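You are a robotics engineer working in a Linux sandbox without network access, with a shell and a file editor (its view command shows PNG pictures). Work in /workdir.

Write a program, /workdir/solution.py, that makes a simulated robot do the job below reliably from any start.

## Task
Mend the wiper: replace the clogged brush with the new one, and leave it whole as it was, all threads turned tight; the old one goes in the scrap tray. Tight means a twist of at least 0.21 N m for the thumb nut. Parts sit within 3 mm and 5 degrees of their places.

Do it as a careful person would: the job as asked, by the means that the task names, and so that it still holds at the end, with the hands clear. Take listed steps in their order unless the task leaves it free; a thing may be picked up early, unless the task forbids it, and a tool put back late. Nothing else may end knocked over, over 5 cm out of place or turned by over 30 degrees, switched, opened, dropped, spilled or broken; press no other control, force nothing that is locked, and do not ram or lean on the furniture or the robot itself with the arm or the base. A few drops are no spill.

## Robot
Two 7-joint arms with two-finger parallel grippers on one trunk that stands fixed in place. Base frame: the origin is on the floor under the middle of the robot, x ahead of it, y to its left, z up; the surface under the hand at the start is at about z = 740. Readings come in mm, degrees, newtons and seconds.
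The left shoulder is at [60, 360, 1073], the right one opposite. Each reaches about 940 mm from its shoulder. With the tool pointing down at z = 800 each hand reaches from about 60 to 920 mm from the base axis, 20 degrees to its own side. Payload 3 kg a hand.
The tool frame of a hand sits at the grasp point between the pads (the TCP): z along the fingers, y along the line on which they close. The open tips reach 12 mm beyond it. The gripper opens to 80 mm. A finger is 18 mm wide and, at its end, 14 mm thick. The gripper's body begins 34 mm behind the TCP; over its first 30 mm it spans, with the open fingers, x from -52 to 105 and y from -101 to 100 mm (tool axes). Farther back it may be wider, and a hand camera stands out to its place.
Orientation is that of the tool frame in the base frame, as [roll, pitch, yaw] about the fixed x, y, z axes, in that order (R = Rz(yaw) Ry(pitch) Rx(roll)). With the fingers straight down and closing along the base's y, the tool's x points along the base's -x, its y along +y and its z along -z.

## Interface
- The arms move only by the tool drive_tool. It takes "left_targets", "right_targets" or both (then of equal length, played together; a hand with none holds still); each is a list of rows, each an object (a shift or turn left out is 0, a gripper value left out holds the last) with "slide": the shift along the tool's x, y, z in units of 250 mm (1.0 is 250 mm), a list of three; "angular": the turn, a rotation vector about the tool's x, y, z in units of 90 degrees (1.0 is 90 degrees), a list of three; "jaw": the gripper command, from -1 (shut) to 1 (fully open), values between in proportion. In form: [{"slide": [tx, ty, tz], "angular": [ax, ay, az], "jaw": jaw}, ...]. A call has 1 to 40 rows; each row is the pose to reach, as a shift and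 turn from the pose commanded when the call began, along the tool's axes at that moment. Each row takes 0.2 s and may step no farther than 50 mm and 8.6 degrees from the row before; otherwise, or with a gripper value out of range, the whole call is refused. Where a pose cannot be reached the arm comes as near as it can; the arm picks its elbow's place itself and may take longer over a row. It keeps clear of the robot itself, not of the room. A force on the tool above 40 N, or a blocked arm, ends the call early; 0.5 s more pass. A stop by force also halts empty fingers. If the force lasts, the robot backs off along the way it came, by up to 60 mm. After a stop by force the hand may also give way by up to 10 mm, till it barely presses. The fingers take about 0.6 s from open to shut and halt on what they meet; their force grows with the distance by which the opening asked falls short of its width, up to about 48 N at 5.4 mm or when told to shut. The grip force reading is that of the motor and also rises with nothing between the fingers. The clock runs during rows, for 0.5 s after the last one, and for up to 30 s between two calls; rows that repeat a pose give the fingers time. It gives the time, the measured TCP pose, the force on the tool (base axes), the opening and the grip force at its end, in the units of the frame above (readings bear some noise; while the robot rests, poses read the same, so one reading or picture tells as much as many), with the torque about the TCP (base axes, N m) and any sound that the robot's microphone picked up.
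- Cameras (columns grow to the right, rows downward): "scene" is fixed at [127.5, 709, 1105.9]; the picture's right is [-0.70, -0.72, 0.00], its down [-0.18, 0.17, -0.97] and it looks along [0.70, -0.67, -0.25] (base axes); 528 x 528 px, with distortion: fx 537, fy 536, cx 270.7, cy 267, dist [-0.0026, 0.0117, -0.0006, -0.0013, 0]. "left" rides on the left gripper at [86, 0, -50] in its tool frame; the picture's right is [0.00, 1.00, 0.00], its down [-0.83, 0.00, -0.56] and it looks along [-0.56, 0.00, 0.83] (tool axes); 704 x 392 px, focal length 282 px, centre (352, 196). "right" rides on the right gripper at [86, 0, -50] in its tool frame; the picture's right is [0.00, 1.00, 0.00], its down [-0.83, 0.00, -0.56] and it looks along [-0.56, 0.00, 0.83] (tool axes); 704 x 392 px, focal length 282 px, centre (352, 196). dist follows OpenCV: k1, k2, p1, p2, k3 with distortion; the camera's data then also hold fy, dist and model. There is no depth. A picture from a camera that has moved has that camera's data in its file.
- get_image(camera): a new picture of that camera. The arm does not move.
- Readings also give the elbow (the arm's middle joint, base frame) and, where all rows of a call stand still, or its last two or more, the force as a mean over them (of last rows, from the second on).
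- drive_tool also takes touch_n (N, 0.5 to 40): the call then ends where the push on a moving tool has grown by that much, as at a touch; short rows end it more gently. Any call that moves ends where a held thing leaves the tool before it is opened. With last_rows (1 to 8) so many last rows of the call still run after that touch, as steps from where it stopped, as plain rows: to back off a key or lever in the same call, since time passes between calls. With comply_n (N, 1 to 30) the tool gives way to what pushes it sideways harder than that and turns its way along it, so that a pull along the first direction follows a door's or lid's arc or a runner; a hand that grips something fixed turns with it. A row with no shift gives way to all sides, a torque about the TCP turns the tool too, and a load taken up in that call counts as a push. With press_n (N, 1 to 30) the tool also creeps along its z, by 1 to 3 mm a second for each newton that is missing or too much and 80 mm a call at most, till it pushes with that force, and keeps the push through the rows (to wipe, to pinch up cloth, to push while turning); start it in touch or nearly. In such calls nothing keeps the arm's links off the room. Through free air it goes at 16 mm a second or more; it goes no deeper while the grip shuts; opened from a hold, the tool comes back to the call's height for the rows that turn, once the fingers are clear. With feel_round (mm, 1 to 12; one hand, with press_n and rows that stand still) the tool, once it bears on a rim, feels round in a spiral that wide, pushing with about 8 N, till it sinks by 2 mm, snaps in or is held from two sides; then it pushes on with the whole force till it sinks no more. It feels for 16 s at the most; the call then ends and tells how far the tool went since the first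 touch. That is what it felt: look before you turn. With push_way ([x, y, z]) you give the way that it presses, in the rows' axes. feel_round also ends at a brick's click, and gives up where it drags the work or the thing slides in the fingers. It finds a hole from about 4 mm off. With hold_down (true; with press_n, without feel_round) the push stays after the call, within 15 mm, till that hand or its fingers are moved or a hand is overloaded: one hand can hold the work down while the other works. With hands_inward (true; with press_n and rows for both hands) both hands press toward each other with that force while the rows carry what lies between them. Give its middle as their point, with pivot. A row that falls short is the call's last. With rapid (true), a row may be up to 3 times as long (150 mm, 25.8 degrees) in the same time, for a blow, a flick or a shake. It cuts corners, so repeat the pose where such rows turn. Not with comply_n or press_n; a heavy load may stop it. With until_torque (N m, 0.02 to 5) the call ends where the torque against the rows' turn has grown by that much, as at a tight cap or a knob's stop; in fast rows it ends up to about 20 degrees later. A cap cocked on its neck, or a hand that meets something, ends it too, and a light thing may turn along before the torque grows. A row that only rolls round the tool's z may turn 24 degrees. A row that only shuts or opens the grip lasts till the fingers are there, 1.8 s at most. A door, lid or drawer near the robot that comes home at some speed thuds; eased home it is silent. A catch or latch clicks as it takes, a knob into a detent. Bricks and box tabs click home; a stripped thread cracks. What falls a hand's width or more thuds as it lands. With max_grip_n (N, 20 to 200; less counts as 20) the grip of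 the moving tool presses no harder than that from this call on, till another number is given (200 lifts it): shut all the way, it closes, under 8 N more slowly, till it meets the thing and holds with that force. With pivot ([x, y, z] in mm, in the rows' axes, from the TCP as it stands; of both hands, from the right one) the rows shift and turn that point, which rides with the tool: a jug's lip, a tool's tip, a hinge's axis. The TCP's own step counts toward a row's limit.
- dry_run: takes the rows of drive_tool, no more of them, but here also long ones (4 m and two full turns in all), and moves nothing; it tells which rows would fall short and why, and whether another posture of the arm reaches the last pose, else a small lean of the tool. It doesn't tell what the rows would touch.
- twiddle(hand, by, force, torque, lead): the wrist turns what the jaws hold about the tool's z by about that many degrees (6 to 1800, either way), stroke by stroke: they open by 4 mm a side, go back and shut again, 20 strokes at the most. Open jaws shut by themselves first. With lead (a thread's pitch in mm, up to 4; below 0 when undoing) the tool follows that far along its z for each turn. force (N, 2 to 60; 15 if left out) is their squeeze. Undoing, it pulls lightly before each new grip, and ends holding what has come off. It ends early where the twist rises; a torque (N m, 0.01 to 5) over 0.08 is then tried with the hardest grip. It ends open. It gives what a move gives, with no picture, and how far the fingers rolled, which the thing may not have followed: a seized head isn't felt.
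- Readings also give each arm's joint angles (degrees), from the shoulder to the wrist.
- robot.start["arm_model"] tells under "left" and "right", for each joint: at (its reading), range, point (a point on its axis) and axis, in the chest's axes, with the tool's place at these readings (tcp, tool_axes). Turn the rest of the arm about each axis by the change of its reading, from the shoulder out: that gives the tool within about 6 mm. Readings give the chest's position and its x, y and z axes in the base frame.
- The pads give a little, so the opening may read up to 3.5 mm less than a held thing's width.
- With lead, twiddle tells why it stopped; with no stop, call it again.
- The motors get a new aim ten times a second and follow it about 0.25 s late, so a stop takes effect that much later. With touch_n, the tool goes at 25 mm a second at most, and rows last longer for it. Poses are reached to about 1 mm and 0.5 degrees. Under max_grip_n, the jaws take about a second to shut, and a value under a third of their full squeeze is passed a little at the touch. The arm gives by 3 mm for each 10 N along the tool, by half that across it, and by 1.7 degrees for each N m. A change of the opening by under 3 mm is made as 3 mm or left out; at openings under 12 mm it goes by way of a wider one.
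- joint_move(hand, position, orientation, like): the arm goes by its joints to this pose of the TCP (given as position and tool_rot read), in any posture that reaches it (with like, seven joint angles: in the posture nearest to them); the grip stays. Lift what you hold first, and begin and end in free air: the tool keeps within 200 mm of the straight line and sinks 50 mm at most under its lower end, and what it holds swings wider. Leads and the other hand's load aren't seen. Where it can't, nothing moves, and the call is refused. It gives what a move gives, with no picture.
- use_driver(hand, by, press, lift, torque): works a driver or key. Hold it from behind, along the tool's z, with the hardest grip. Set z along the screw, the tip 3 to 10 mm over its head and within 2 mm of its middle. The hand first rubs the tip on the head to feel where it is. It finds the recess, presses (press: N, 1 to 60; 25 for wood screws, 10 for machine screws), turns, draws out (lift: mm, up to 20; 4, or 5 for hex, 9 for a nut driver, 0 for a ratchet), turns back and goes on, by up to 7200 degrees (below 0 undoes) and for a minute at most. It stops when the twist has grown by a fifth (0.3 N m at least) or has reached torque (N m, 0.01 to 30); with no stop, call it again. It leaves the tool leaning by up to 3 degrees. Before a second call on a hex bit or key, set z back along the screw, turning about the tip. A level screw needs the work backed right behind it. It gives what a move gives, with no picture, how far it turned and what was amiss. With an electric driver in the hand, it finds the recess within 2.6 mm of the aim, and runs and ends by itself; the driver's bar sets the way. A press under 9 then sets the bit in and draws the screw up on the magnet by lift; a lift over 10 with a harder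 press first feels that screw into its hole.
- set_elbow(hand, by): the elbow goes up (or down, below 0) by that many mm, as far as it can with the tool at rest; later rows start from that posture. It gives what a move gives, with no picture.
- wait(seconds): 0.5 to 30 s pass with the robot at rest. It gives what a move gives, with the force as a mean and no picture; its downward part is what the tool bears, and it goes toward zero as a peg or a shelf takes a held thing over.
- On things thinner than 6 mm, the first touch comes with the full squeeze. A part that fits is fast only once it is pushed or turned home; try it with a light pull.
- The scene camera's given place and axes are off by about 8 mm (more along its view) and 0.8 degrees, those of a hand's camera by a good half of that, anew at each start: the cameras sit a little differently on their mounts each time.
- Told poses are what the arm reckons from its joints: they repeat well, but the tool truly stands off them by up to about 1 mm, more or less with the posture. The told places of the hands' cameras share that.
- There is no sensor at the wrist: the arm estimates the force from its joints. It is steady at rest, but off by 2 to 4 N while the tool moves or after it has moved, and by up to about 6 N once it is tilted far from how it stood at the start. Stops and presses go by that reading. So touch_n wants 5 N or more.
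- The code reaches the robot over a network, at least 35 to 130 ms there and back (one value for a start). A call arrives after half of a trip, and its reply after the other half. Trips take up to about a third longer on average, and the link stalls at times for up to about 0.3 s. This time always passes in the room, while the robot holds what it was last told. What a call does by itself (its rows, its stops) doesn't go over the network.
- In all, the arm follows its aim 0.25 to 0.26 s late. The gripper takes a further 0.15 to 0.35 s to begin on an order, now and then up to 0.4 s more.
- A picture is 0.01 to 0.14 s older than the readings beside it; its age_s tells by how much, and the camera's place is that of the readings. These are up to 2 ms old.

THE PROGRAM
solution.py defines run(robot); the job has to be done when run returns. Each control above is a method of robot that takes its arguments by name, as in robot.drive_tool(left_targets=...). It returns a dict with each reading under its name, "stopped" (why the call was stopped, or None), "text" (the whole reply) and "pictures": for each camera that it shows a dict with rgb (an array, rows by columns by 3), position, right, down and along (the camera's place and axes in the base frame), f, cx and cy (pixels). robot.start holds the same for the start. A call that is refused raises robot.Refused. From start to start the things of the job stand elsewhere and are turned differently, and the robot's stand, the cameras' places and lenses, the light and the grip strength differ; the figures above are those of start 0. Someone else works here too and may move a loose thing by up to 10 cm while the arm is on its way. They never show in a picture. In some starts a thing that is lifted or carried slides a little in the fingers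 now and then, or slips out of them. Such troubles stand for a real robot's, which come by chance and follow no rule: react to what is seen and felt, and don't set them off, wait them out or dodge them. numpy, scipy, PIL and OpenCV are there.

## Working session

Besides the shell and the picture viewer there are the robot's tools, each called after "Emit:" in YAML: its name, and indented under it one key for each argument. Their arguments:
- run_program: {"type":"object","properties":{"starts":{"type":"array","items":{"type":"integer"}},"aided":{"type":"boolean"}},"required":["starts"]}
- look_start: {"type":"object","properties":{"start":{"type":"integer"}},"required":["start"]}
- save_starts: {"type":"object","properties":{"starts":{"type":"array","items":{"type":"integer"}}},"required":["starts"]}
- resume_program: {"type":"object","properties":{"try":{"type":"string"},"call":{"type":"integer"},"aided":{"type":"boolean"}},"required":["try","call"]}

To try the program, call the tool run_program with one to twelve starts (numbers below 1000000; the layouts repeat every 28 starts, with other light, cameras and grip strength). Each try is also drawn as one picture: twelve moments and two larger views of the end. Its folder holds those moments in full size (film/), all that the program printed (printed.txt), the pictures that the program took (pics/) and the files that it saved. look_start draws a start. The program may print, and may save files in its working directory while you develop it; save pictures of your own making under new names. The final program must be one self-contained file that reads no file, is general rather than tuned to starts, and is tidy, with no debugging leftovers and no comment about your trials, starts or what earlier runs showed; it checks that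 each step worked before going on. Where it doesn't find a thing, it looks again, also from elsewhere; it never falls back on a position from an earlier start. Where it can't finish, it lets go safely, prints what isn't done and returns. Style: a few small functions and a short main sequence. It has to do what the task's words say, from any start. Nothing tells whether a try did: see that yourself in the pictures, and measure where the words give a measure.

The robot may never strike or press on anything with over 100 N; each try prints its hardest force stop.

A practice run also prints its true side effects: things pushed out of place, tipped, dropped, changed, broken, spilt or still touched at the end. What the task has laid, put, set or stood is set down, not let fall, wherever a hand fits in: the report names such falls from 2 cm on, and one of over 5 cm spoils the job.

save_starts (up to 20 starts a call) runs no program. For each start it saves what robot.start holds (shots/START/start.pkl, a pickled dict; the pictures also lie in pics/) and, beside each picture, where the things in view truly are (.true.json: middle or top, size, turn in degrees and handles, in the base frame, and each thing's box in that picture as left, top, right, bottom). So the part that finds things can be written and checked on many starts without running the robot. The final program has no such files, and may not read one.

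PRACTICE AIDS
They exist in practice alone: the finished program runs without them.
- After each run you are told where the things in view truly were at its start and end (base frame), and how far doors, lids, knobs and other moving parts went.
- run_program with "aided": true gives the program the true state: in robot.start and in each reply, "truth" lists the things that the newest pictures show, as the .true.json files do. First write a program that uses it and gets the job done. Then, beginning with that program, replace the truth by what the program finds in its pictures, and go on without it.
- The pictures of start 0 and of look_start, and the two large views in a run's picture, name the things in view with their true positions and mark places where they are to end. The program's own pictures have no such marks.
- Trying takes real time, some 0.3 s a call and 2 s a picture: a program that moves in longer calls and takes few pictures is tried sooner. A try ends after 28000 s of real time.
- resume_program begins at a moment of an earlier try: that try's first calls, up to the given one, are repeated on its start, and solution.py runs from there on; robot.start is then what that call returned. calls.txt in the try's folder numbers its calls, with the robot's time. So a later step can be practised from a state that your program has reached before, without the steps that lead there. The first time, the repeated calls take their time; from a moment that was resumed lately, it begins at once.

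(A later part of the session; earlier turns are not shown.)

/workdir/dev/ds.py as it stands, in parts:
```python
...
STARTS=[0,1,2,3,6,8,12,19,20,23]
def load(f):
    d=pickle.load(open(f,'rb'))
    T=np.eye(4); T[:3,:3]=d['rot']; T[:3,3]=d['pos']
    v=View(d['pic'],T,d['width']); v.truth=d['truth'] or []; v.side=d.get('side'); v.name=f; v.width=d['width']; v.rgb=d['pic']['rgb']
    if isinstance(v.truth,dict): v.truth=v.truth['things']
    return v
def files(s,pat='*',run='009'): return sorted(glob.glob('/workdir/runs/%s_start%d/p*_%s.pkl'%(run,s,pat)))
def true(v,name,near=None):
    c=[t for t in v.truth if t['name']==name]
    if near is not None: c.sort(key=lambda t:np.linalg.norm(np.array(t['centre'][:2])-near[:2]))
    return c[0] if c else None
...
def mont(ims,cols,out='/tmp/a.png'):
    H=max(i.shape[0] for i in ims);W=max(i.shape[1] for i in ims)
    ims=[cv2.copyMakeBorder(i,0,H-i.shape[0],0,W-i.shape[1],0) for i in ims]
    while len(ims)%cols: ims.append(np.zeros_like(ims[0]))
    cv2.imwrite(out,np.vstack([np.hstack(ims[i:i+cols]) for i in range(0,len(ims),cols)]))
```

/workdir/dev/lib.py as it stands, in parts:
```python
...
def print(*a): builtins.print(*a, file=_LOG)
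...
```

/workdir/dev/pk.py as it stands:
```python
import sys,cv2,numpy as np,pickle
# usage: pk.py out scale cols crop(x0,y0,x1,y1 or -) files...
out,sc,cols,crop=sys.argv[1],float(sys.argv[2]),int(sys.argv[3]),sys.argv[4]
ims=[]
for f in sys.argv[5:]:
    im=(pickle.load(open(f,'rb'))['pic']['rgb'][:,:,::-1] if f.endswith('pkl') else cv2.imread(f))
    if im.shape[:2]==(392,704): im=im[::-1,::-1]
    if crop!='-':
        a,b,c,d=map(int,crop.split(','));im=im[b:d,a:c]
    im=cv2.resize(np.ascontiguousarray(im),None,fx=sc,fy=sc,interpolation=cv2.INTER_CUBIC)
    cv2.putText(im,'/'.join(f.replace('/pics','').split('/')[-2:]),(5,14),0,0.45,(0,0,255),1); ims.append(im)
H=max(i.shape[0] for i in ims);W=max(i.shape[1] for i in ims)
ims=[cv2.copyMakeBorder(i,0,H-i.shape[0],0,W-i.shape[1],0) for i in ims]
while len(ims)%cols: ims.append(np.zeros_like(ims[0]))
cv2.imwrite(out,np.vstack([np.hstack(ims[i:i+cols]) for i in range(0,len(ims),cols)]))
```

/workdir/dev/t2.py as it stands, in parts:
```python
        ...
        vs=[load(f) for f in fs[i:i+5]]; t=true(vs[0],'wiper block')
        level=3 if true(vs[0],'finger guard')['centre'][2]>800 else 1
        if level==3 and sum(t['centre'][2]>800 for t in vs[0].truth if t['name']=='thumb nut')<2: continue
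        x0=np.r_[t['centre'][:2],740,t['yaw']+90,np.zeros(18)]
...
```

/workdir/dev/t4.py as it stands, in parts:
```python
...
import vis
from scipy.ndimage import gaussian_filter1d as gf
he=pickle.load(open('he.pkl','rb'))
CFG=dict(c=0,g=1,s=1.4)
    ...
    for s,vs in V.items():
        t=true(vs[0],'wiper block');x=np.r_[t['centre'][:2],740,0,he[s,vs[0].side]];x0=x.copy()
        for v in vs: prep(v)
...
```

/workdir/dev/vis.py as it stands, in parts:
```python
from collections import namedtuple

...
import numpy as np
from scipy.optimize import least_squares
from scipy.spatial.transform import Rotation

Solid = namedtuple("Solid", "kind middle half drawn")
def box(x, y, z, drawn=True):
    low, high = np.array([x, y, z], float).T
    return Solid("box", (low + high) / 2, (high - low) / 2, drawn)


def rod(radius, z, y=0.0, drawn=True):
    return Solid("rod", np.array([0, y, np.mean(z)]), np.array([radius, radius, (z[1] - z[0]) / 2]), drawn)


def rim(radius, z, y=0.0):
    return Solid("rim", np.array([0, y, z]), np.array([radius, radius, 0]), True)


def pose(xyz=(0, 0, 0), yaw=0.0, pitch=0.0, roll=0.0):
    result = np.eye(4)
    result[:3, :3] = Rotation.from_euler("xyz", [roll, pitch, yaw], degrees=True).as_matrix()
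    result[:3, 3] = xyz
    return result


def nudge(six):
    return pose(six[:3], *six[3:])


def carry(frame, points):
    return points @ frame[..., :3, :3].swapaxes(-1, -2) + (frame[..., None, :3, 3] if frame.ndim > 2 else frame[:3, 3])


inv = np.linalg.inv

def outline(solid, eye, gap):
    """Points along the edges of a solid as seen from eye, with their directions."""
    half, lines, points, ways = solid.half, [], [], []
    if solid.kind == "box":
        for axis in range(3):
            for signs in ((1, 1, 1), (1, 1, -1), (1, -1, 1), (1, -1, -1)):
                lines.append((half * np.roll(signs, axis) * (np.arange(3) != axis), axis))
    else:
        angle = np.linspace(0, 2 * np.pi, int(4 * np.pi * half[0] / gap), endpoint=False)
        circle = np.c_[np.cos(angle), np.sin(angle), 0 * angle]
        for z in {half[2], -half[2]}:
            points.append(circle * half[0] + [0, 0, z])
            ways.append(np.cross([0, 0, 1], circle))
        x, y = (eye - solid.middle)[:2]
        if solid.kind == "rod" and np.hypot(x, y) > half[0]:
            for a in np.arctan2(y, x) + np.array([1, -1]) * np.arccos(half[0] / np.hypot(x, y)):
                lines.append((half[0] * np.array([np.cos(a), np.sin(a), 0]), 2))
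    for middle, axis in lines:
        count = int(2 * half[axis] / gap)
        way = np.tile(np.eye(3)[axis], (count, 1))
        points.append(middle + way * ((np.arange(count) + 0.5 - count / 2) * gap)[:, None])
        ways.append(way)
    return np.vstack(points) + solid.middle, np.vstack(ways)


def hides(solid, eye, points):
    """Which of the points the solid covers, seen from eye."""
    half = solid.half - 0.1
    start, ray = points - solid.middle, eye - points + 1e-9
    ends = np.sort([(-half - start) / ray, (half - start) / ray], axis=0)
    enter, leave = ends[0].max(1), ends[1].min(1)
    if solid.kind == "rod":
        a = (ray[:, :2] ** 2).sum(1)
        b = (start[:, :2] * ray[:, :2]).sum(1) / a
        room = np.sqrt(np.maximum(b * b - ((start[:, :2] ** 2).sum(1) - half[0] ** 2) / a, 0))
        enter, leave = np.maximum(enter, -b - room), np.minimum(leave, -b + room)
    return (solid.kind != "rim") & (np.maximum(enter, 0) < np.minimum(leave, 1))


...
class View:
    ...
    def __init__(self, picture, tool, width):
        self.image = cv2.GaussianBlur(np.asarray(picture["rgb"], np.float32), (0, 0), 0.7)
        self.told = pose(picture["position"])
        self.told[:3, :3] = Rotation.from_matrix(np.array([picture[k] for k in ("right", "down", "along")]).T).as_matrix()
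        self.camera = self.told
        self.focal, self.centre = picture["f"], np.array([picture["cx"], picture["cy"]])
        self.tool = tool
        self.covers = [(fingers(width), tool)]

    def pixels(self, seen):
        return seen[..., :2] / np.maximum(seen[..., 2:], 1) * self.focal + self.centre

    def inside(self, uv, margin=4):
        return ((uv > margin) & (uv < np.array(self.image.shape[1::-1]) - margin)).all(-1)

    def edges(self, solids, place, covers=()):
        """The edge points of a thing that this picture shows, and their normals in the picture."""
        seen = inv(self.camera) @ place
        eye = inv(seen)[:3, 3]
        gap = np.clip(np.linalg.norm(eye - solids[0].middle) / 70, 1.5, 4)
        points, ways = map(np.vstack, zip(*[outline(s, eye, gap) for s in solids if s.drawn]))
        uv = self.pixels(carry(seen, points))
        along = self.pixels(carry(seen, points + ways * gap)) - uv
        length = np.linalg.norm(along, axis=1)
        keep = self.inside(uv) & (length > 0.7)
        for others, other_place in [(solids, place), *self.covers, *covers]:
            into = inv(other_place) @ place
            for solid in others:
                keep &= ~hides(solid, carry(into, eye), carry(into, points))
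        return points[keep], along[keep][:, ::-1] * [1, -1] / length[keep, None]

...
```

View /tmp/a.png

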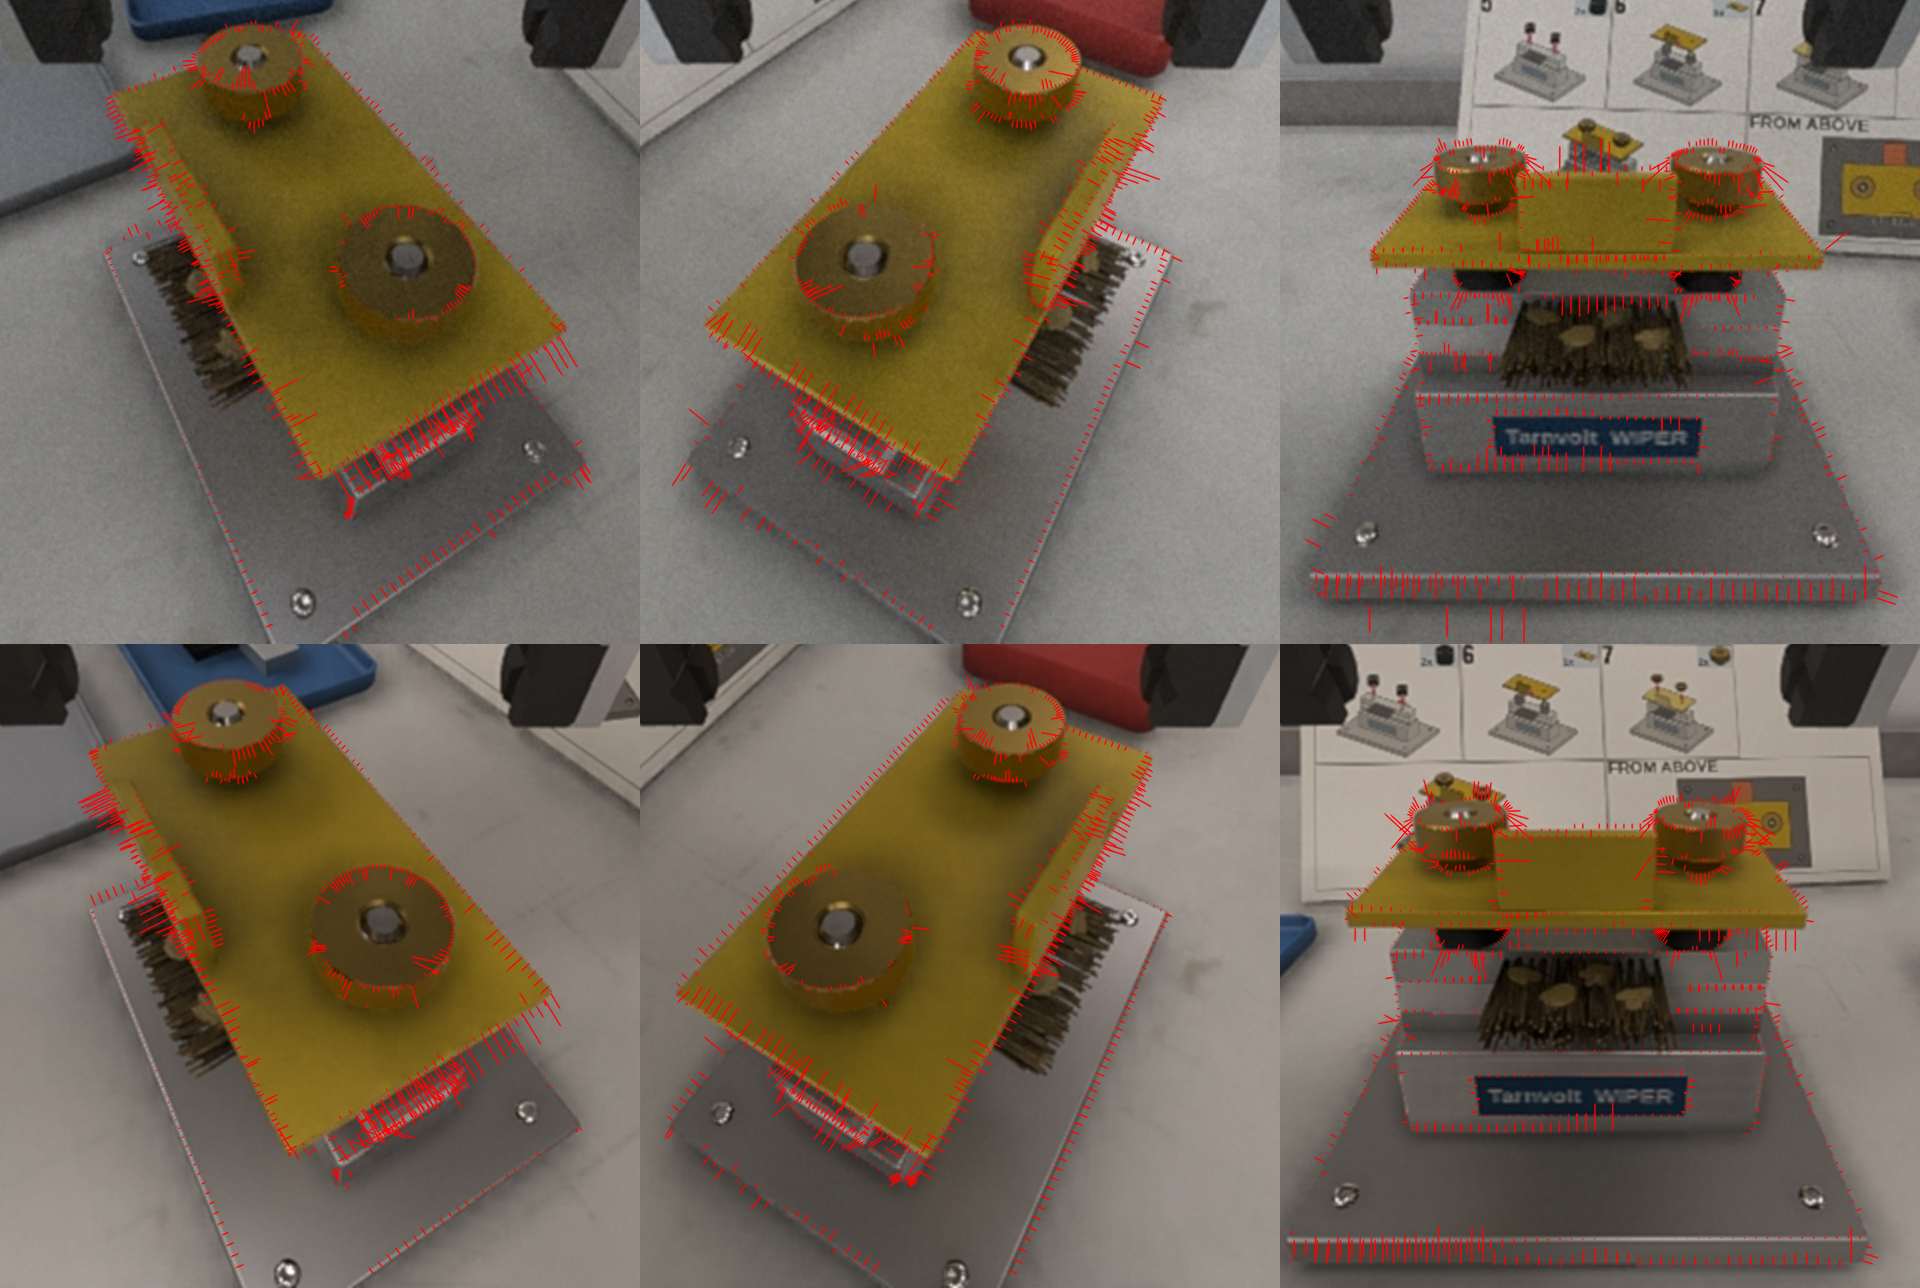

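```bash
cd /workdir/dev && export OMP_NUM_THREADS=1 OPENBLAS_NUM_THREADS=1 && python - <<'E'
s=open('vis.py').read()
a=s.index('def outline'); b=s.index('def hides')
s=s[:a]+'''def outline(solid, eye, gap):
    """Points along the edges of a solid, their directions, and how many of their two faces look toward eye."""
    half, eye, rows, lines = solid.half, eye - solid.middle, [], []
    levels = {1, -1} if half[2] else {1}
    if solid.kind == "box":
        for axis in range(3):
            for corner in itertools.product(*[(0,) if k == axis else levels if k == 2 else (1, -1) for k in range(3)]):
                lines.append((half * corner, axis, np.sum((eye * corner > half) & np.not_equal(corner, 0))))
    else:
        angle = np.linspace(0, 2 * np.pi, int(3 * np.pi * half[0] / gap), endpoint=False)
        out = np.c_[np.cos(angle), np.sin(angle), 0 * angle]
        for level in levels:
            faces = 1 * (out @ eye > half[0]) + (level * eye[2] > half[2])
            rows.append(np.c_[(out + [0, 0, level]) * half, np.cross([0, 0, 1], out), faces])
        for a in np.arctan2(eye[1], eye[0]) + np.array([1, -1]) * np.arccos(half[0] / max(np.hypot(*eye[:2]), half[0])):
            lines.append((half * [np.cos(a), np.sin(a), 0], 2, 1))
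    for middle, axis, faces in lines:
        count = int(2 * half[axis] / gap)
        way = np.tile(np.eye(3)[axis], (count, 1))
        rows.append(np.c_[middle + way * ((np.arange(count) + 0.5 - count / 2) * gap)[:, None], way, [faces] * count])
    rows = np.vstack(rows)
    return rows[:, :3] + solid.middle, rows[:, 3:6], rows[:, 6] if half[2] else np.ones(len(rows))


'''+s[b:]
s=s.replace('''    half = solid.half - 0.1
''','''    half = np.maximum(solid.half - 0.1, 0)
''').replace('''(solid.kind != "rim") & (np.maximum''','''(np.maximum''')
s=s.replace('from collections import namedtuple','import itertools\nfrom collections import namedtuple').replace('from scipy.optimize','from scipy.ndimage import gaussian_filter1d\nfrom scipy.optimize').replace('from scipy.spatial.transform','from scipy.spatial import cKDTree\nfrom scipy.spatial.transform')
s=s.replace('''def rim(radius, z, y=0.0):
    return Solid("rim", np.array([0, y, z]), np.array([radius, radius, 0]), True)
''','''def rim(radius, z, y=0.0):
    return rod(radius, (z, z), y)
''')
a=s.index('        points, ways = map(')
s=s[:a]+'''        points, ways, faces = map(np.concatenate, zip(*[outline(s, eye, gap) for s in solids if s.drawn]))
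        uv = self.pixels(carry(seen, points))
        along = self.pixels(carry(seen, points + ways * gap)) - uv
        length = np.linalg.norm(along, axis=1)
        keep = self.inside(uv) & (length > 1) & (faces > 0)
        for others, other_place in [(solids, place), *self.covers, *covers]:
            into = inv(other_place) @ place
            for solid in others:
                keep[keep] = ~hides(solid, carry(into, eye), carry(into, points[keep]))
        points, uv, faces, normals = points[keep], uv[keep], faces[keep], along[keep, ::-1] * [1, -1] / length[keep, None]
        a, b = cKDTree(uv).query_pairs(4.5, output_type="ndarray").T
        twins = (abs((normals[a] * normals[b]).sum(1)) > 0.9) & (abs(((uv[a] - uv[b]) * normals[a]).sum(1)) > 0.6)
        plain = np.ones(len(uv), bool)
        plain[np.r_[a[twins & (faces[a] >= faces[b])], b[twins & (faces[b] >= faces[a])]]] = False
        return points[plain], normals[plain]

    def snap(self, uv, normals, reach):
        """The sharpest step or line of colour near each pixel, along its normal, and how clear it is."""
        steps = np.arange(-reach - 3, reach + 3.1, 0.5)
        profile = 0
        for aside in (-1.5, -0.5, 0.5, 1.5):
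            grid = (uv + aside * normals[:, ::-1] * [1, -1])[:, None] + steps[:, None] * normals[:, None]
            profile = profile + cv2.remap(self.image, grid.astype(np.float32), None, cv2.INTER_CUBIC, borderMode=cv2.BORDER_REPLICATE) / 4
        light = profile ** 2 / (2 * profile.mean((1, 2), keepdims=True) + 10)
        slope, curve = (gaussian_filter1d(light, 1.5, axis=1, order=k, truncate=6)[:, 5:-5] for k in (1, 2))
        energy = 2 * np.sqrt((slope ** 2 + 5 * curve ** 2).sum(2))
        before, here, after, steps = energy[:, :-2], energy[:, 1:-1], energy[:, 2:], steps[6:-6]
        peaks = np.sqrt(here) * ((here > before) & (here >= after)) * np.exp(-0.7 * (steps / reach) ** 2)
        at = np.arange(len(uv)), peaks.argmax(1)
        bend = np.maximum(2 * here[at] - before[at] - after[at], 1e-3)
        offset = steps[at[1]] + np.clip(0.25 * (after[at] - before[at]) / bend, -0.5, 0.5)
        return uv + offset[:, None] * normals, (peaks[at] > 0) * here[at] ** 2 / (here[at] ** 2 + 36)
'''
s=s.replace('cv2.GaussianBlur(np.asarray(picture["rgb"], np.float32), (0, 0), 0.7)','np.asarray(picture["rgb"], np.float32)')
open('vis.py','w').write(s)
E
python pk.py /tmp/a.png 4 2 130,0,330,130 ../runs/009_start1/p001*.pkl ../runs/009_start6/p001*.pkl ../runs/009_start2/p006*.pkl ../runs/009_start12/p004*.pkl
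```

```text
(no output)
```

View /tmp/a.png

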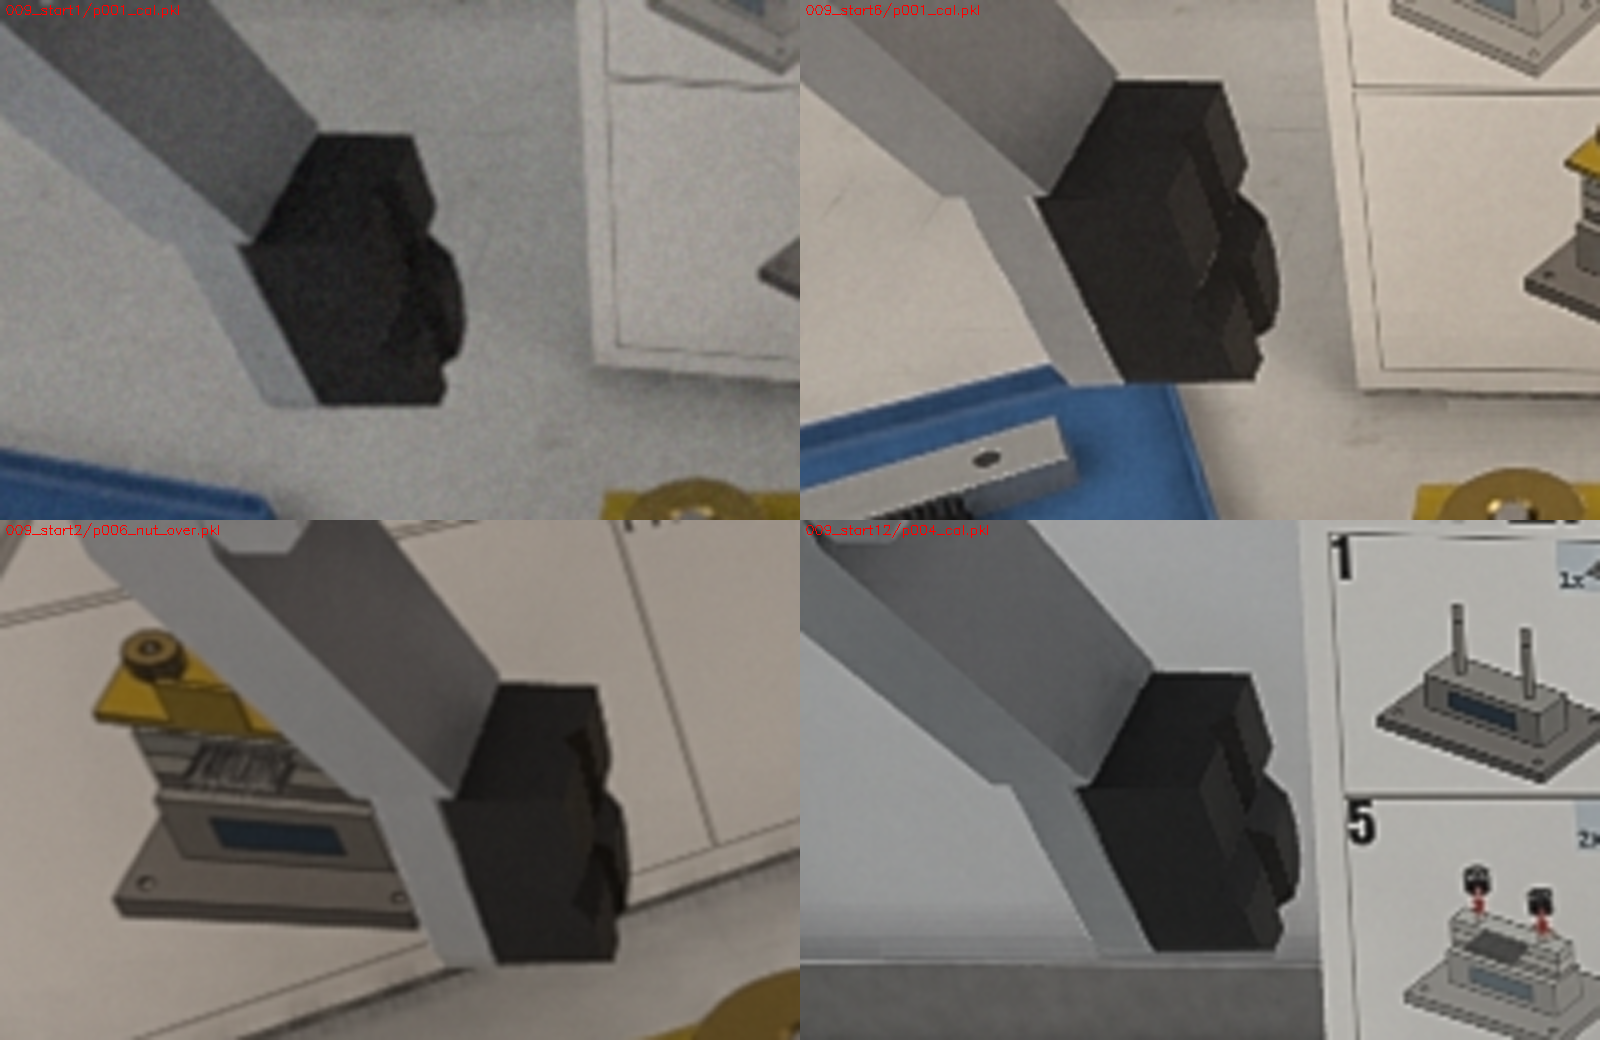

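```bash
cd /workdir/dev && export OMP_NUM_THREADS=1 OPENBLAS_NUM_THREADS=1 && python - <<'E'
s=open('vis.py').read()
s=s.replace('''    levels = {1, -1} if half[2] else {1}
''','''    signs = [(1, -1) if h else (1,) for h in half]
''').replace("*[(0,) if k == axis else levels if k == 2 else (1, -1) for k in range(3)]","*signs[:axis], (0,), *signs[axis + 1:]").replace("in levels:","in signs[2]:").replace("if half[2] else np.ones","if half.all() else np.ones")
open('vis.py','w').write(s)
E
cat > t5.py <<'E'
from ds import *
import sys
D=dict(bx=59.5,by=84.5,bz=12,kx=21.5,ky=59.6,kz=49.6,gf=-34,gb=28,gy=60,g0=102.2,g1=106.5,t0=-34,t1=-29.5,ty=20,tz=127.7,nr=13.7,n0=113,n1=122.6,cr=7.5,c0=107,lab0=22,lab1=40,laby=35,labx=22.1,rx=12,ry=60,r1=58,r2=70,r3=82,sr=12,str=3.8,stz=122,fx=55,fy=13,fz=54.4,pt=12,pb=-12,po=10.5,px=9)
def model(D,level,L):
    g=type('D',(),D)
    body=[box((-g.bx,g.bx),(-g.by,g.by),(g.bz,g.bz)),box((-g.kx,g.kx),(-g.ky,g.ky),(g.kz,g.kz)),box((-g.labx,-g.labx),(-g.laby,g.laby),(g.lab0,g.lab1)),box((-21.5,21.5),(-59.5,59.5),(0,49),False)]
    for y in (36,-36):
        if level<3: body+=[rod(g.str,(g.kz,g.stz),y)]
        if level>=3: body+=[rod(g.nr,(g.n0,g.n1),y),rod(g.cr,(g.c0,g.n0),y)]
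    out=[(body,np.eye(4))]
    out+=[([box((-g.rx,g.rx),(-g.ry,g.ry),(50,g.r1)),box((12,g.fx),(-g.fy,g.fy),(g.fz,g.fz))],pose((*L[0:2],0),L[2])),([box((-g.rx,g.rx),(-g.ry,g.ry),(g.r1,g.r2))],pose((*L[3:5],0),L[5]))]
    if level>=1: out+=[([box((-g.rx,g.rx),(-g.ry,g.ry),(g.r2,g.r3)),box((-45,-12),(-27,27),(70,83),False)],pose((*L[6:8],0),L[8]))]
    if level>=2: out+=[([rod(g.sr,(g.r3,g.g0),y) for y in (36,-36)],np.eye(4))]
    if level>=3: out+=[([box((g.gf,g.gb),(-g.gy,g.gy),(g.g0,g.g1)),box((g.t0,g.t1),(-g.ty,g.ty),(g.g1,g.tz))],pose((*L[9:11],0),L[11]))]
    return out
def tips(D,w):
    g=type('D',(),D);o=[]
    for k in (1,-1):
        y=sorted([k*(w/2+2),k*(w/2+9)]);e=k*(w/2+g.po)
        o+=[box((g.px,g.px),y,(g.pt,g.pt)),box((-g.px,-g.px),y,(g.pb,g.pb)),box((g.px,g.px),(e,e),(-10,10))]
    return o
keys=list(D); d0=np.array([D[k] for k in keys],float); d=d0.copy()
dsig=np.array([1. for k in keys]); dsig[keys.index('r3')]=.01;dsig[keys.index('px')]=.01
ses=[];he=pickle.load(open('he.pkl','rb'))
for s in STARTS:
    fs=files(s,'cal')
    for i in range(0,len(fs),5):
        vs=[load(f) for f in fs[i:i+5]]; t=true(vs[0],'wiper block')
        level=3 if true(vs[0],'finger guard')['centre'][2]>800 else 1
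        if level==3 and sum(t['centre'][2]>800 for t in vs[0].truth if t['name']=='thumb nut')<2: continue
        x0=np.r_[t['centre'][:2],740,t['yaw']+90,np.zeros(18)];x=x0.copy();x[4:10]=he[s,vs[0].side]
        ses.append(dict(s=s,vs=vs,level=level,x0=x0,x=x))
sig=np.r_[3,3,1,2,5,5,5,1,1,1,[.3]*12]
def observe(S,reach):
    obs=[];x=S['x'];DD=dict(zip(keys,d));P=pose(x[:3],x[3]);m=model(DD,S['level'],x[10:])
    for v in S['vs']:
        v.camera=v.told@nudge(x[4:10])
        allsol=[so._replace(middle=so.middle+L[:3,3]) for sol,L in m for so in sol]
        pa,_=v.edges(allsol,P);tree=cKDTree(pa)
        for i,(sol,L) in enumerate(m+[(tips(DD,v.width),None)]):
            for j,so in enumerate(sol):
                if not so.drawn: continue
                if L is None:
                    c=v.covers;v.covers=[];p,n=v.edges([so],v.tool);v.covers=c;Q=v.tool
                else:
                    Q=P@L;p,n=v.edges([so],Q,[(a,P@b) for a,b in m])
                    if len(p):
                        ok=tree.query(p+L[:3,3])[0]<1.6;p,n=p[ok],n[ok]
                if len(p)==0: continue
                uv=v.pixels(carry(inv(v.camera)@Q,p))
                obs.append((v,i if L is not None else -1,j,(p-so.middle)/np.maximum(so.half,1e-6),n,*v.snap(uv,n,reach)))
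    return obs
def res(S,obs,x,d):
    DD=dict(zip(keys,d));P=pose(x[:3],x[3]);m=model(DD,S['level'],x[10:]);M=nudge(x[4:10]);C={id(v):inv(v.told@M) for v in S['vs']}
    out=[];T={id(v):tips(DD,v.width) for v in S['vs']}
    for v,i,j,u,n,t,w in obs:
        so,Q=(T[id(v)][j],v.tool) if i<0 else (m[i][0][j],P@m[i][1])
        out.append(((v.pixels(carry(C[id(v)]@Q,so.middle+u*so.half))-t)*n).sum(1))
    return np.concatenate(out)
for it,reach in enumerate([5,4,4,3,3,3,2,2,2,2]):
    H=np.diag(1/dsig**2);g=-(d-d0)/dsig**2;keep=[]
    for S in ses:
        obs=observe(S,reach);x=S['x'];r=res(S,obs,x,d);w=np.concatenate([o[-1] for o in obs]);S['e']=np.median(abs(r[w>.6]));w=w/(1+(r/(reach/4))**2)/4/(reach/2)**2
        Jx=np.array([(res(S,obs,x+e*1e-3,d)-r)/1e-3 for e in np.eye(len(x))]).T
        Jd=np.array([(res(S,obs,x,d+e*1e-4)-r)/1e-4 for e in np.eye(len(d))]).T
        A=Jx.T@(w[:,None]*Jx)+np.diag(1/sig**2);B=Jx.T@(w[:,None]*Jd);gx=-Jx.T@(w*r)-(x-S['x0'])/sig**2
        Ai=inv(A);H+=Jd.T@(w[:,None]*Jd)-B.T@Ai@B;g+=-Jd.T@(w*r)-B.T@Ai@gx;keep.append((Ai,B,gx));S['sd']=np.sqrt(np.diag(Ai))
        S['fe']=[np.median(res(S,[o for o in obs if o[1]<0 and o[2]==j],x,d)) if any(o[1]<0 and o[2]==j for o in obs) else 0 for j in range(6)]
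    dd=np.linalg.solve(H,g);d+=dd*1.3
    for S,(Ai,B,gx) in zip(ses,keep): S['x']=S['x']+Ai@(gx-B@dd)*1.3
print({k:round(float(a),2) for k,a in zip(keys,d)})
for S in ses: print(S['s'],S['vs'][0].side,S['level'],(S['x']-S['x0'])[:10],np.array(S['fe']),round(S['e'],2))
print(ses[0]['sd'])
pickle.dump({(S['s'],S['vs'][0].side):S['x'][4:10] for S in ses},open('he.pkl','wb'))
ims=[]
for S in (ses[2],ses[5]):
  obs=observe(S,2)
  for v in S['vs'][1:4]:
    sc=2;im=cv2.resize(v.rgb[:,:,::-1],None,fx=sc,fy=sc,interpolation=cv2.INTER_CUBIC)
    for o in obs:
        if o[0] is not v: continue
        r=res(S,[o],S['x'],d)
        for t,n,w,e in zip(o[5],o[4],o[6],r):
            if w>.4: cv2.line(im,tuple(((t+.5)*sc*16).astype(int)),tuple(((t+.5-n*e*8)*sc*16).astype(int)),(0,0,255),1,cv2.LINE_AA,4)
    ims.append(im[::-1,::-1][40:,380:1020].copy())
mont(ims,3)
E
time python t5.py
```

```text
{'bx': 58.88, 'by': 84.35, 'bz': 13.42, 'kx': 21.11, 'ky': 59.48, 'kz': 49.16, 'gf': -33.92, 'gb': 27.91, 'gy': 59.9, 'g0': 102.1, 'g1': 106.79, 't0': -33.91, 't1': -29.51, 'ty': 19.82, 'tz': 127.64, 'nr': 13.64, 'n0': 112.97, 'n1': 122.66, 'cr': 7.42, 'c0': 106.77, 'lab0': 22.29, 'lab1': 41.11, 'laby': 35.29, 'labx': 22.28, 'rx': 11.83, 'ry': 59.9, 'r1': 57.9, 'r2': 69.63, 'r3': 82.0, 'sr': 12.28, 'str': 3.54, 'stz': 122.09, 'fx': 55.26, 'fy': 13.11, 'fz': 54.43, 'pt': 10.21, 'pb': -11.82, 'po': 9.6, 'px': 9.0}
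0 left 3 [-0.08  0.1   0.03  0.05  3.41  1.78  8.87 -0.1   0.44 -0.56] [ 0.22  0.   -0.18  0.    0.   -0.25] 0.3
0 right 1 [ 0.42  0.21  0.55  0.04  1.47  3.25 -3.97  0.35 -0.61  0.07] [ 0.19  0.42 -0.15  0.1   0.46 -0.21] 0.3
1 left 3 [-0.38 -0.18 -1.08 -0.03 -0.79 -3.   -7.17 -0.38 -0.22  0.09] [ 0.09  0.23  0.23 -0.48  0.64 -0.08] 0.28
1 right 1 [ 0.32  0.11 -0.17 -0.47 -2.26 -4.73 -1.68 -0.01 -0.69 -0.02] [ 1.14  0.   -0.03  0.13  0.    0.12] 0.29
2 left 3 [ 0.13 -0.03 -0.    0.11 -6.3   0.22 -4.53 -0.12 -0.15 -0.65] [ 0.67 -0.2  -0.67  0.22  0.65 -0.66] 0.3
2 right 1 [ 1.02  0.54  0.48  0.04 -2.34  3.86 -8.72  0.15 -0.15 -0.35] [ 0.52  0.29  0.21 -0.08 -0.21  0.06] 0.31
3 left 3 [ 0.16  0.6  -0.66  0.11  1.04  2.46 -0.23  0.2  -0.15 -0.13] [ 0.24 -0.48 -0.25  0.08 -0.19  1.09] 0.24
3 right 1 [ 0.01  0.16  0.51  0.14  1.01  0.2  -4.23  0.42  0.02 -0.14] [ 0.25  0.19 -0.14 -0.3   0.22  0.18] 0.3
6 left 3 [-0.02  0.6  -0.54  0.39  3.08 -2.81  1.04  0.31  0.22  0.08] [-0.2   0.    0.06 -0.4   0.    0.52] 0.29
8 left 3 [ 0.33 -0.08  0.11 -0.38  0.65 -6.99  1.44  0.52  0.02 -0.37] [-0.25  0.   -1.3  -0.17  0.   -0.54] 0.31
8 right 1 [ 0.18  0.08 -1.27  0.18 -2.23  1.19 -4.1   0.1  -0.02  0.12] [-0.31 -0.12  0.04  0.06 -0.11  0.17] 0.27
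12 left 3 [-0.64 -0.36 -0.57  0.32  1.94 -0.94 -5.2  -0.39  0.32 -0.29] [-0.05  0.28 -0.08 -0.13  0.38 -0.19] 0.28
12 right 1 [ 0.35 -1.76  0.97 -0.63 -3.8   8.56 -5.88  0.11 -0.39  0.27] [ 1.46  0.26  0.09  1.34 -0.07 -0.31] 0.32
19 left 3 [ 0.57  0.31 -2.35 -0.31  0.29 -3.66  7.73  0.28 -0.1  -0.04] [ 0.82  0.   -0.13  0.09  0.    0.83] 0.31
20 right 3 [ 0.36  0.18 -0.19 -0.32 -0.52  5.55 -2.89  0.32 -0.03 -0.45] [ 1.25 -0.32  0.39  0.16 -0.02  0.3 ] 0.26
23 left 3 [ 0.   -0.17 -0.33 -0.1  -0.1  -0.59 -1.74  0.77  0.37  0.19] [ 0.11  0.23 -0.75  0.5  -0.37  0.03] 0.26
23 right 1 [-0.12  0.51  0.39 -0.03 -4.6   0.48 -2.77  0.4   0.08 -0.38] [ 1.    0.09  0.17 -0.13  0.39 -0.04] 0.33
[0.06 0.07 0.12 0.12 0.18 0.1  0.11 0.08 0.07 0.04 0.19 0.26 0.21 0.17 0.24 0.19 0.2  0.2  0.22 0.07 0.08 0.1 ]
real	0m49.698s
user	0m49.213s
sys	0m0.415s
```

View /tmp/a.png

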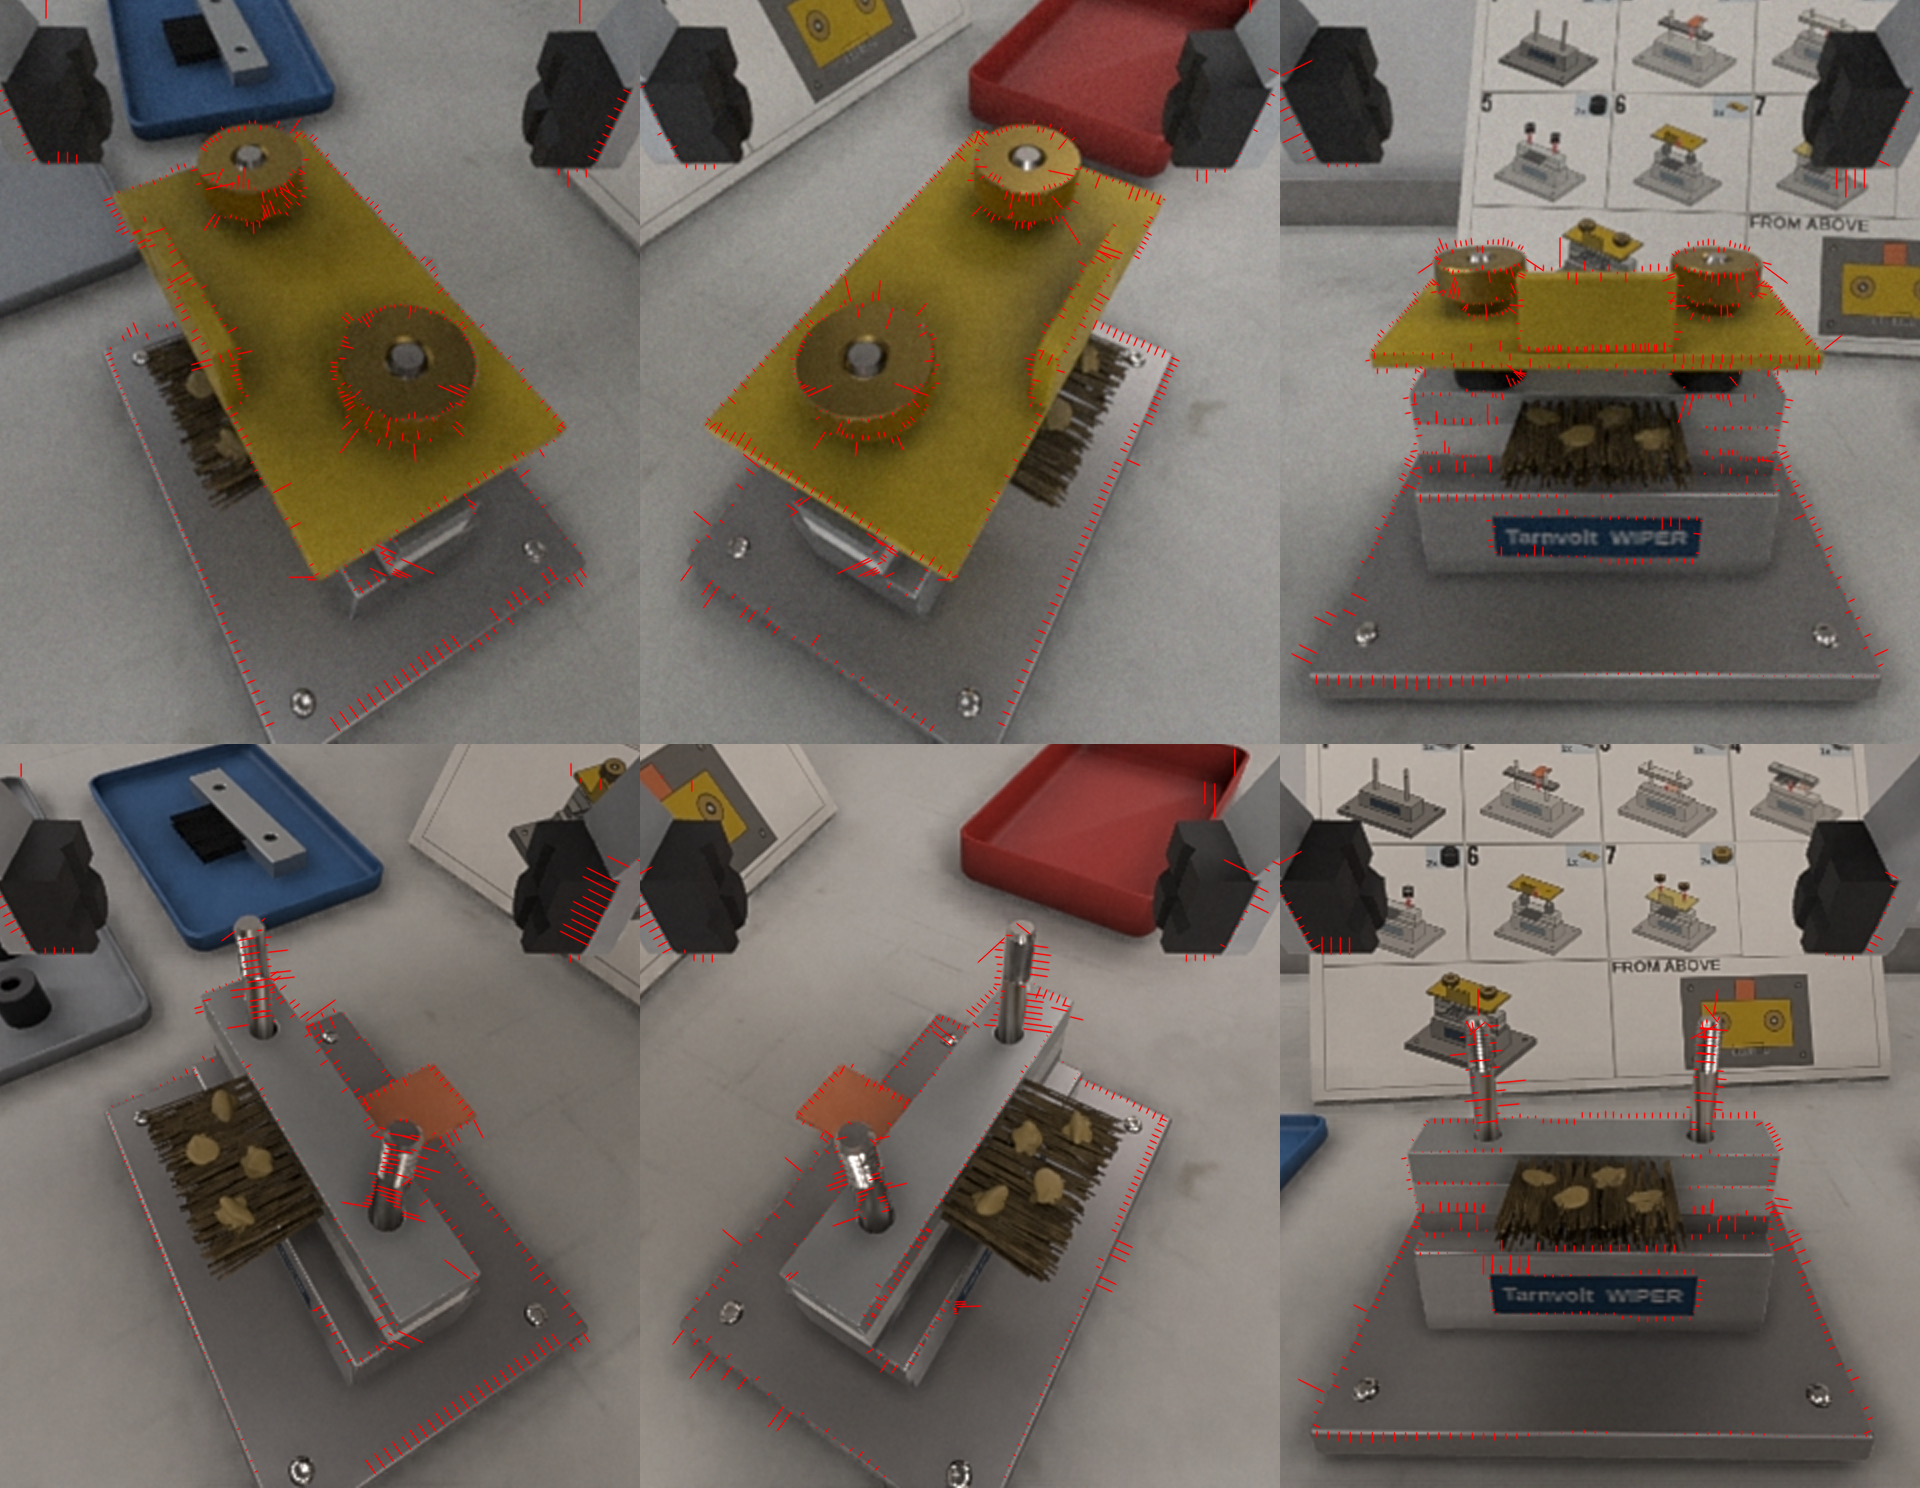

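```bash
cd /workdir/dev && export OMP_NUM_THREADS=1 OPENBLAS_NUM_THREADS=1 && sed -i 's/light, 1.5, axis/light, 1.6, axis/; s/+ 5 \* curve/+ 2.8 * curve/' vis.py && sed -i 's/pt=12,pb=-12,po=10.5/pt=10.3,pb=-7.8,po=9.6/; s/tips(DD,v.width)/tips(DD,80)/g; s/(e,e),(-10,10)/(e,e),(-6,9)/' t5.py && time python t5.py; python - <<'E'
from ds import *
for s in (0,1,2): print([load(f).width for f in files(s,'cal')])
E
```

```text
{'bx': 58.88, 'by': 84.39, 'bz': 13.64, 'kx': 21.16, 'ky': 59.43, 'kz': 49.5, 'gf': -34.01, 'gb': 27.82, 'gy': 59.94, 'g0': 102.24, 'g1': 106.79, 't0': -34.08, 't1': -29.51, 'ty': 19.78, 'tz': 127.73, 'nr': 13.57, 'n0': 112.96, 'n1': 122.76, 'cr': 7.36, 'c0': 107.11, 'lab0': 23.23, 'lab1': 41.12, 'laby': 34.94, 'labx': 22.52, 'rx': 11.89, 'ry': 59.78, 'r1': 57.97, 'r2': 70.09, 'r3': 82.0, 'sr': 11.88, 'str': 3.74, 'stz': 121.92, 'fx': 55.36, 'fy': 13.06, 'fz': 54.48, 'pt': 9.94, 'pb': -7.42, 'po': 9.44, 'px': 9.0}
0 left 3 [-0.    0.12 -0.08  0.08  3.46  1.84  8.98 -0.09  0.41 -0.56] [ 0.14  0.19 -0.06 -0.21  1.13 -0.28] 0.3
0 right 1 [ 0.48  0.26  0.59  0.03  1.36  3.28 -3.95  0.32 -0.55  0.02] [ 0.23  0.77  0.1   0.23  0.24 -0.03] 0.23
1 left 3 [-0.31 -0.1  -1.02 -0.01 -0.9  -2.84 -7.22 -0.39 -0.18  0.08] [ 0.14  0.99  0.42 -0.51  0.81 -0.03] 0.22
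1 right 1 [ 0.41  0.07 -0.16 -0.53 -2.24 -4.71 -1.57 -0.01 -0.68 -0.05] [ 0.4  -0.39 -0.04  0.12  1.37  0.09] 0.26
2 left 3 [ 0.1  -0.01  0.06  0.04 -6.28  0.21 -4.53 -0.   -0.15 -0.69] [ 1.01  0.84 -0.89  0.04  0.86  1.27] 0.26
2 right 1 [ 1.02  0.5   0.42  0.11 -2.32  4.03 -8.42  0.06 -0.13 -0.29] [ 0.64 -0.11  0.82 -0.02  0.02  0.08] 0.25
3 left 3 [ 0.24  0.62 -0.64  0.07  1.04  2.67 -0.21  0.16 -0.15 -0.09] [ 0.17  0.33 -0.17 -0.02  0.91  0.88] 0.25
3 right 1 [ 0.18  0.08  0.34  0.06  1.19  0.59 -4.11  0.36 -0.04 -0.05] [ 0.51  1.09  0.08 -0.33  0.9   0.53] 0.28
6 left 3 [ 0.15  0.67 -0.91  0.59  2.82 -3.    1.17  0.09  0.33  0.04] [-0.19  0.78  0.05 -0.8   1.22  1.2 ] 0.28
8 left 3 [ 0.34 -0.06  0.07 -0.39  0.6  -6.93  1.52  0.66  0.04 -0.37] [-0.81  0.    1.33 -0.71  0.   -0.66] 0.32
8 right 1 [ 0.26  0.18 -1.52  0.12 -2.26  1.28 -3.93  0.11 -0.    0.16] [ 0.05  1.18 -0.05 -0.32  0.84  0.27] 0.21
12 left 3 [-0.64 -0.35 -0.57  0.26  1.86 -0.89 -5.19 -0.35  0.37 -0.32] [-0.18  0.52 -0.2  -0.17  1.16 -0.94] 0.29
12 right 1 [ 0.27 -1.94  0.77 -0.7  -3.94  8.7  -5.71  0.1  -0.35  0.35] [ 1.29  0.33 -0.13  1.22 -0.12 -0.39] 0.28
19 left 3 [ 0.6   0.28 -2.67 -0.4   0.4  -3.67  7.94  0.34 -0.13 -0.  ] [0.81 0.   0.06 0.04 0.   1.24] 0.36
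20 right 3 [ 0.28  0.23 -0.21 -0.17 -0.82  5.36 -2.81  0.15  0.1  -0.53] [0.64 0.59 0.71 0.13 1.69 1.04] 0.27
23 left 3 [ 0.09 -0.13 -0.44 -0.2  -0.02 -0.55 -1.7   0.75  0.34  0.2 ] [-0.17  0.28 -0.7   0.03  0.93  0.  ] 0.29
23 right 1 [ 0.16  0.43  0.18  0.26 -4.74  0.69 -2.71  0.07  0.16 -0.36] [ 0.56 -0.08  0.6   0.54 -0.07  0.21] 0.27
[0.07 0.07 0.11 0.13 0.19 0.11 0.1  0.08 0.07 0.05 0.19 0.26 0.21 0.18 0.23 0.21 0.23 0.2  0.24 0.07 0.09 0.1 ]
[80.0, 80.0, 80.0, 80.0, 80.0, 80.0, 80.0, 80.0, 80.0, 80.0]
[80.0, 80.0, 80.0, 80.0, 80.0, 80.0, 80.0, 80.0, 80.0, 80.0]
[80.1, 80.1, 80.1, 80.1, 80.1, 80.1, 80.1, 80.1, 80.1, 80.1]
real	0m50.491s
user	0m50.221s
sys	0m0.239s
```

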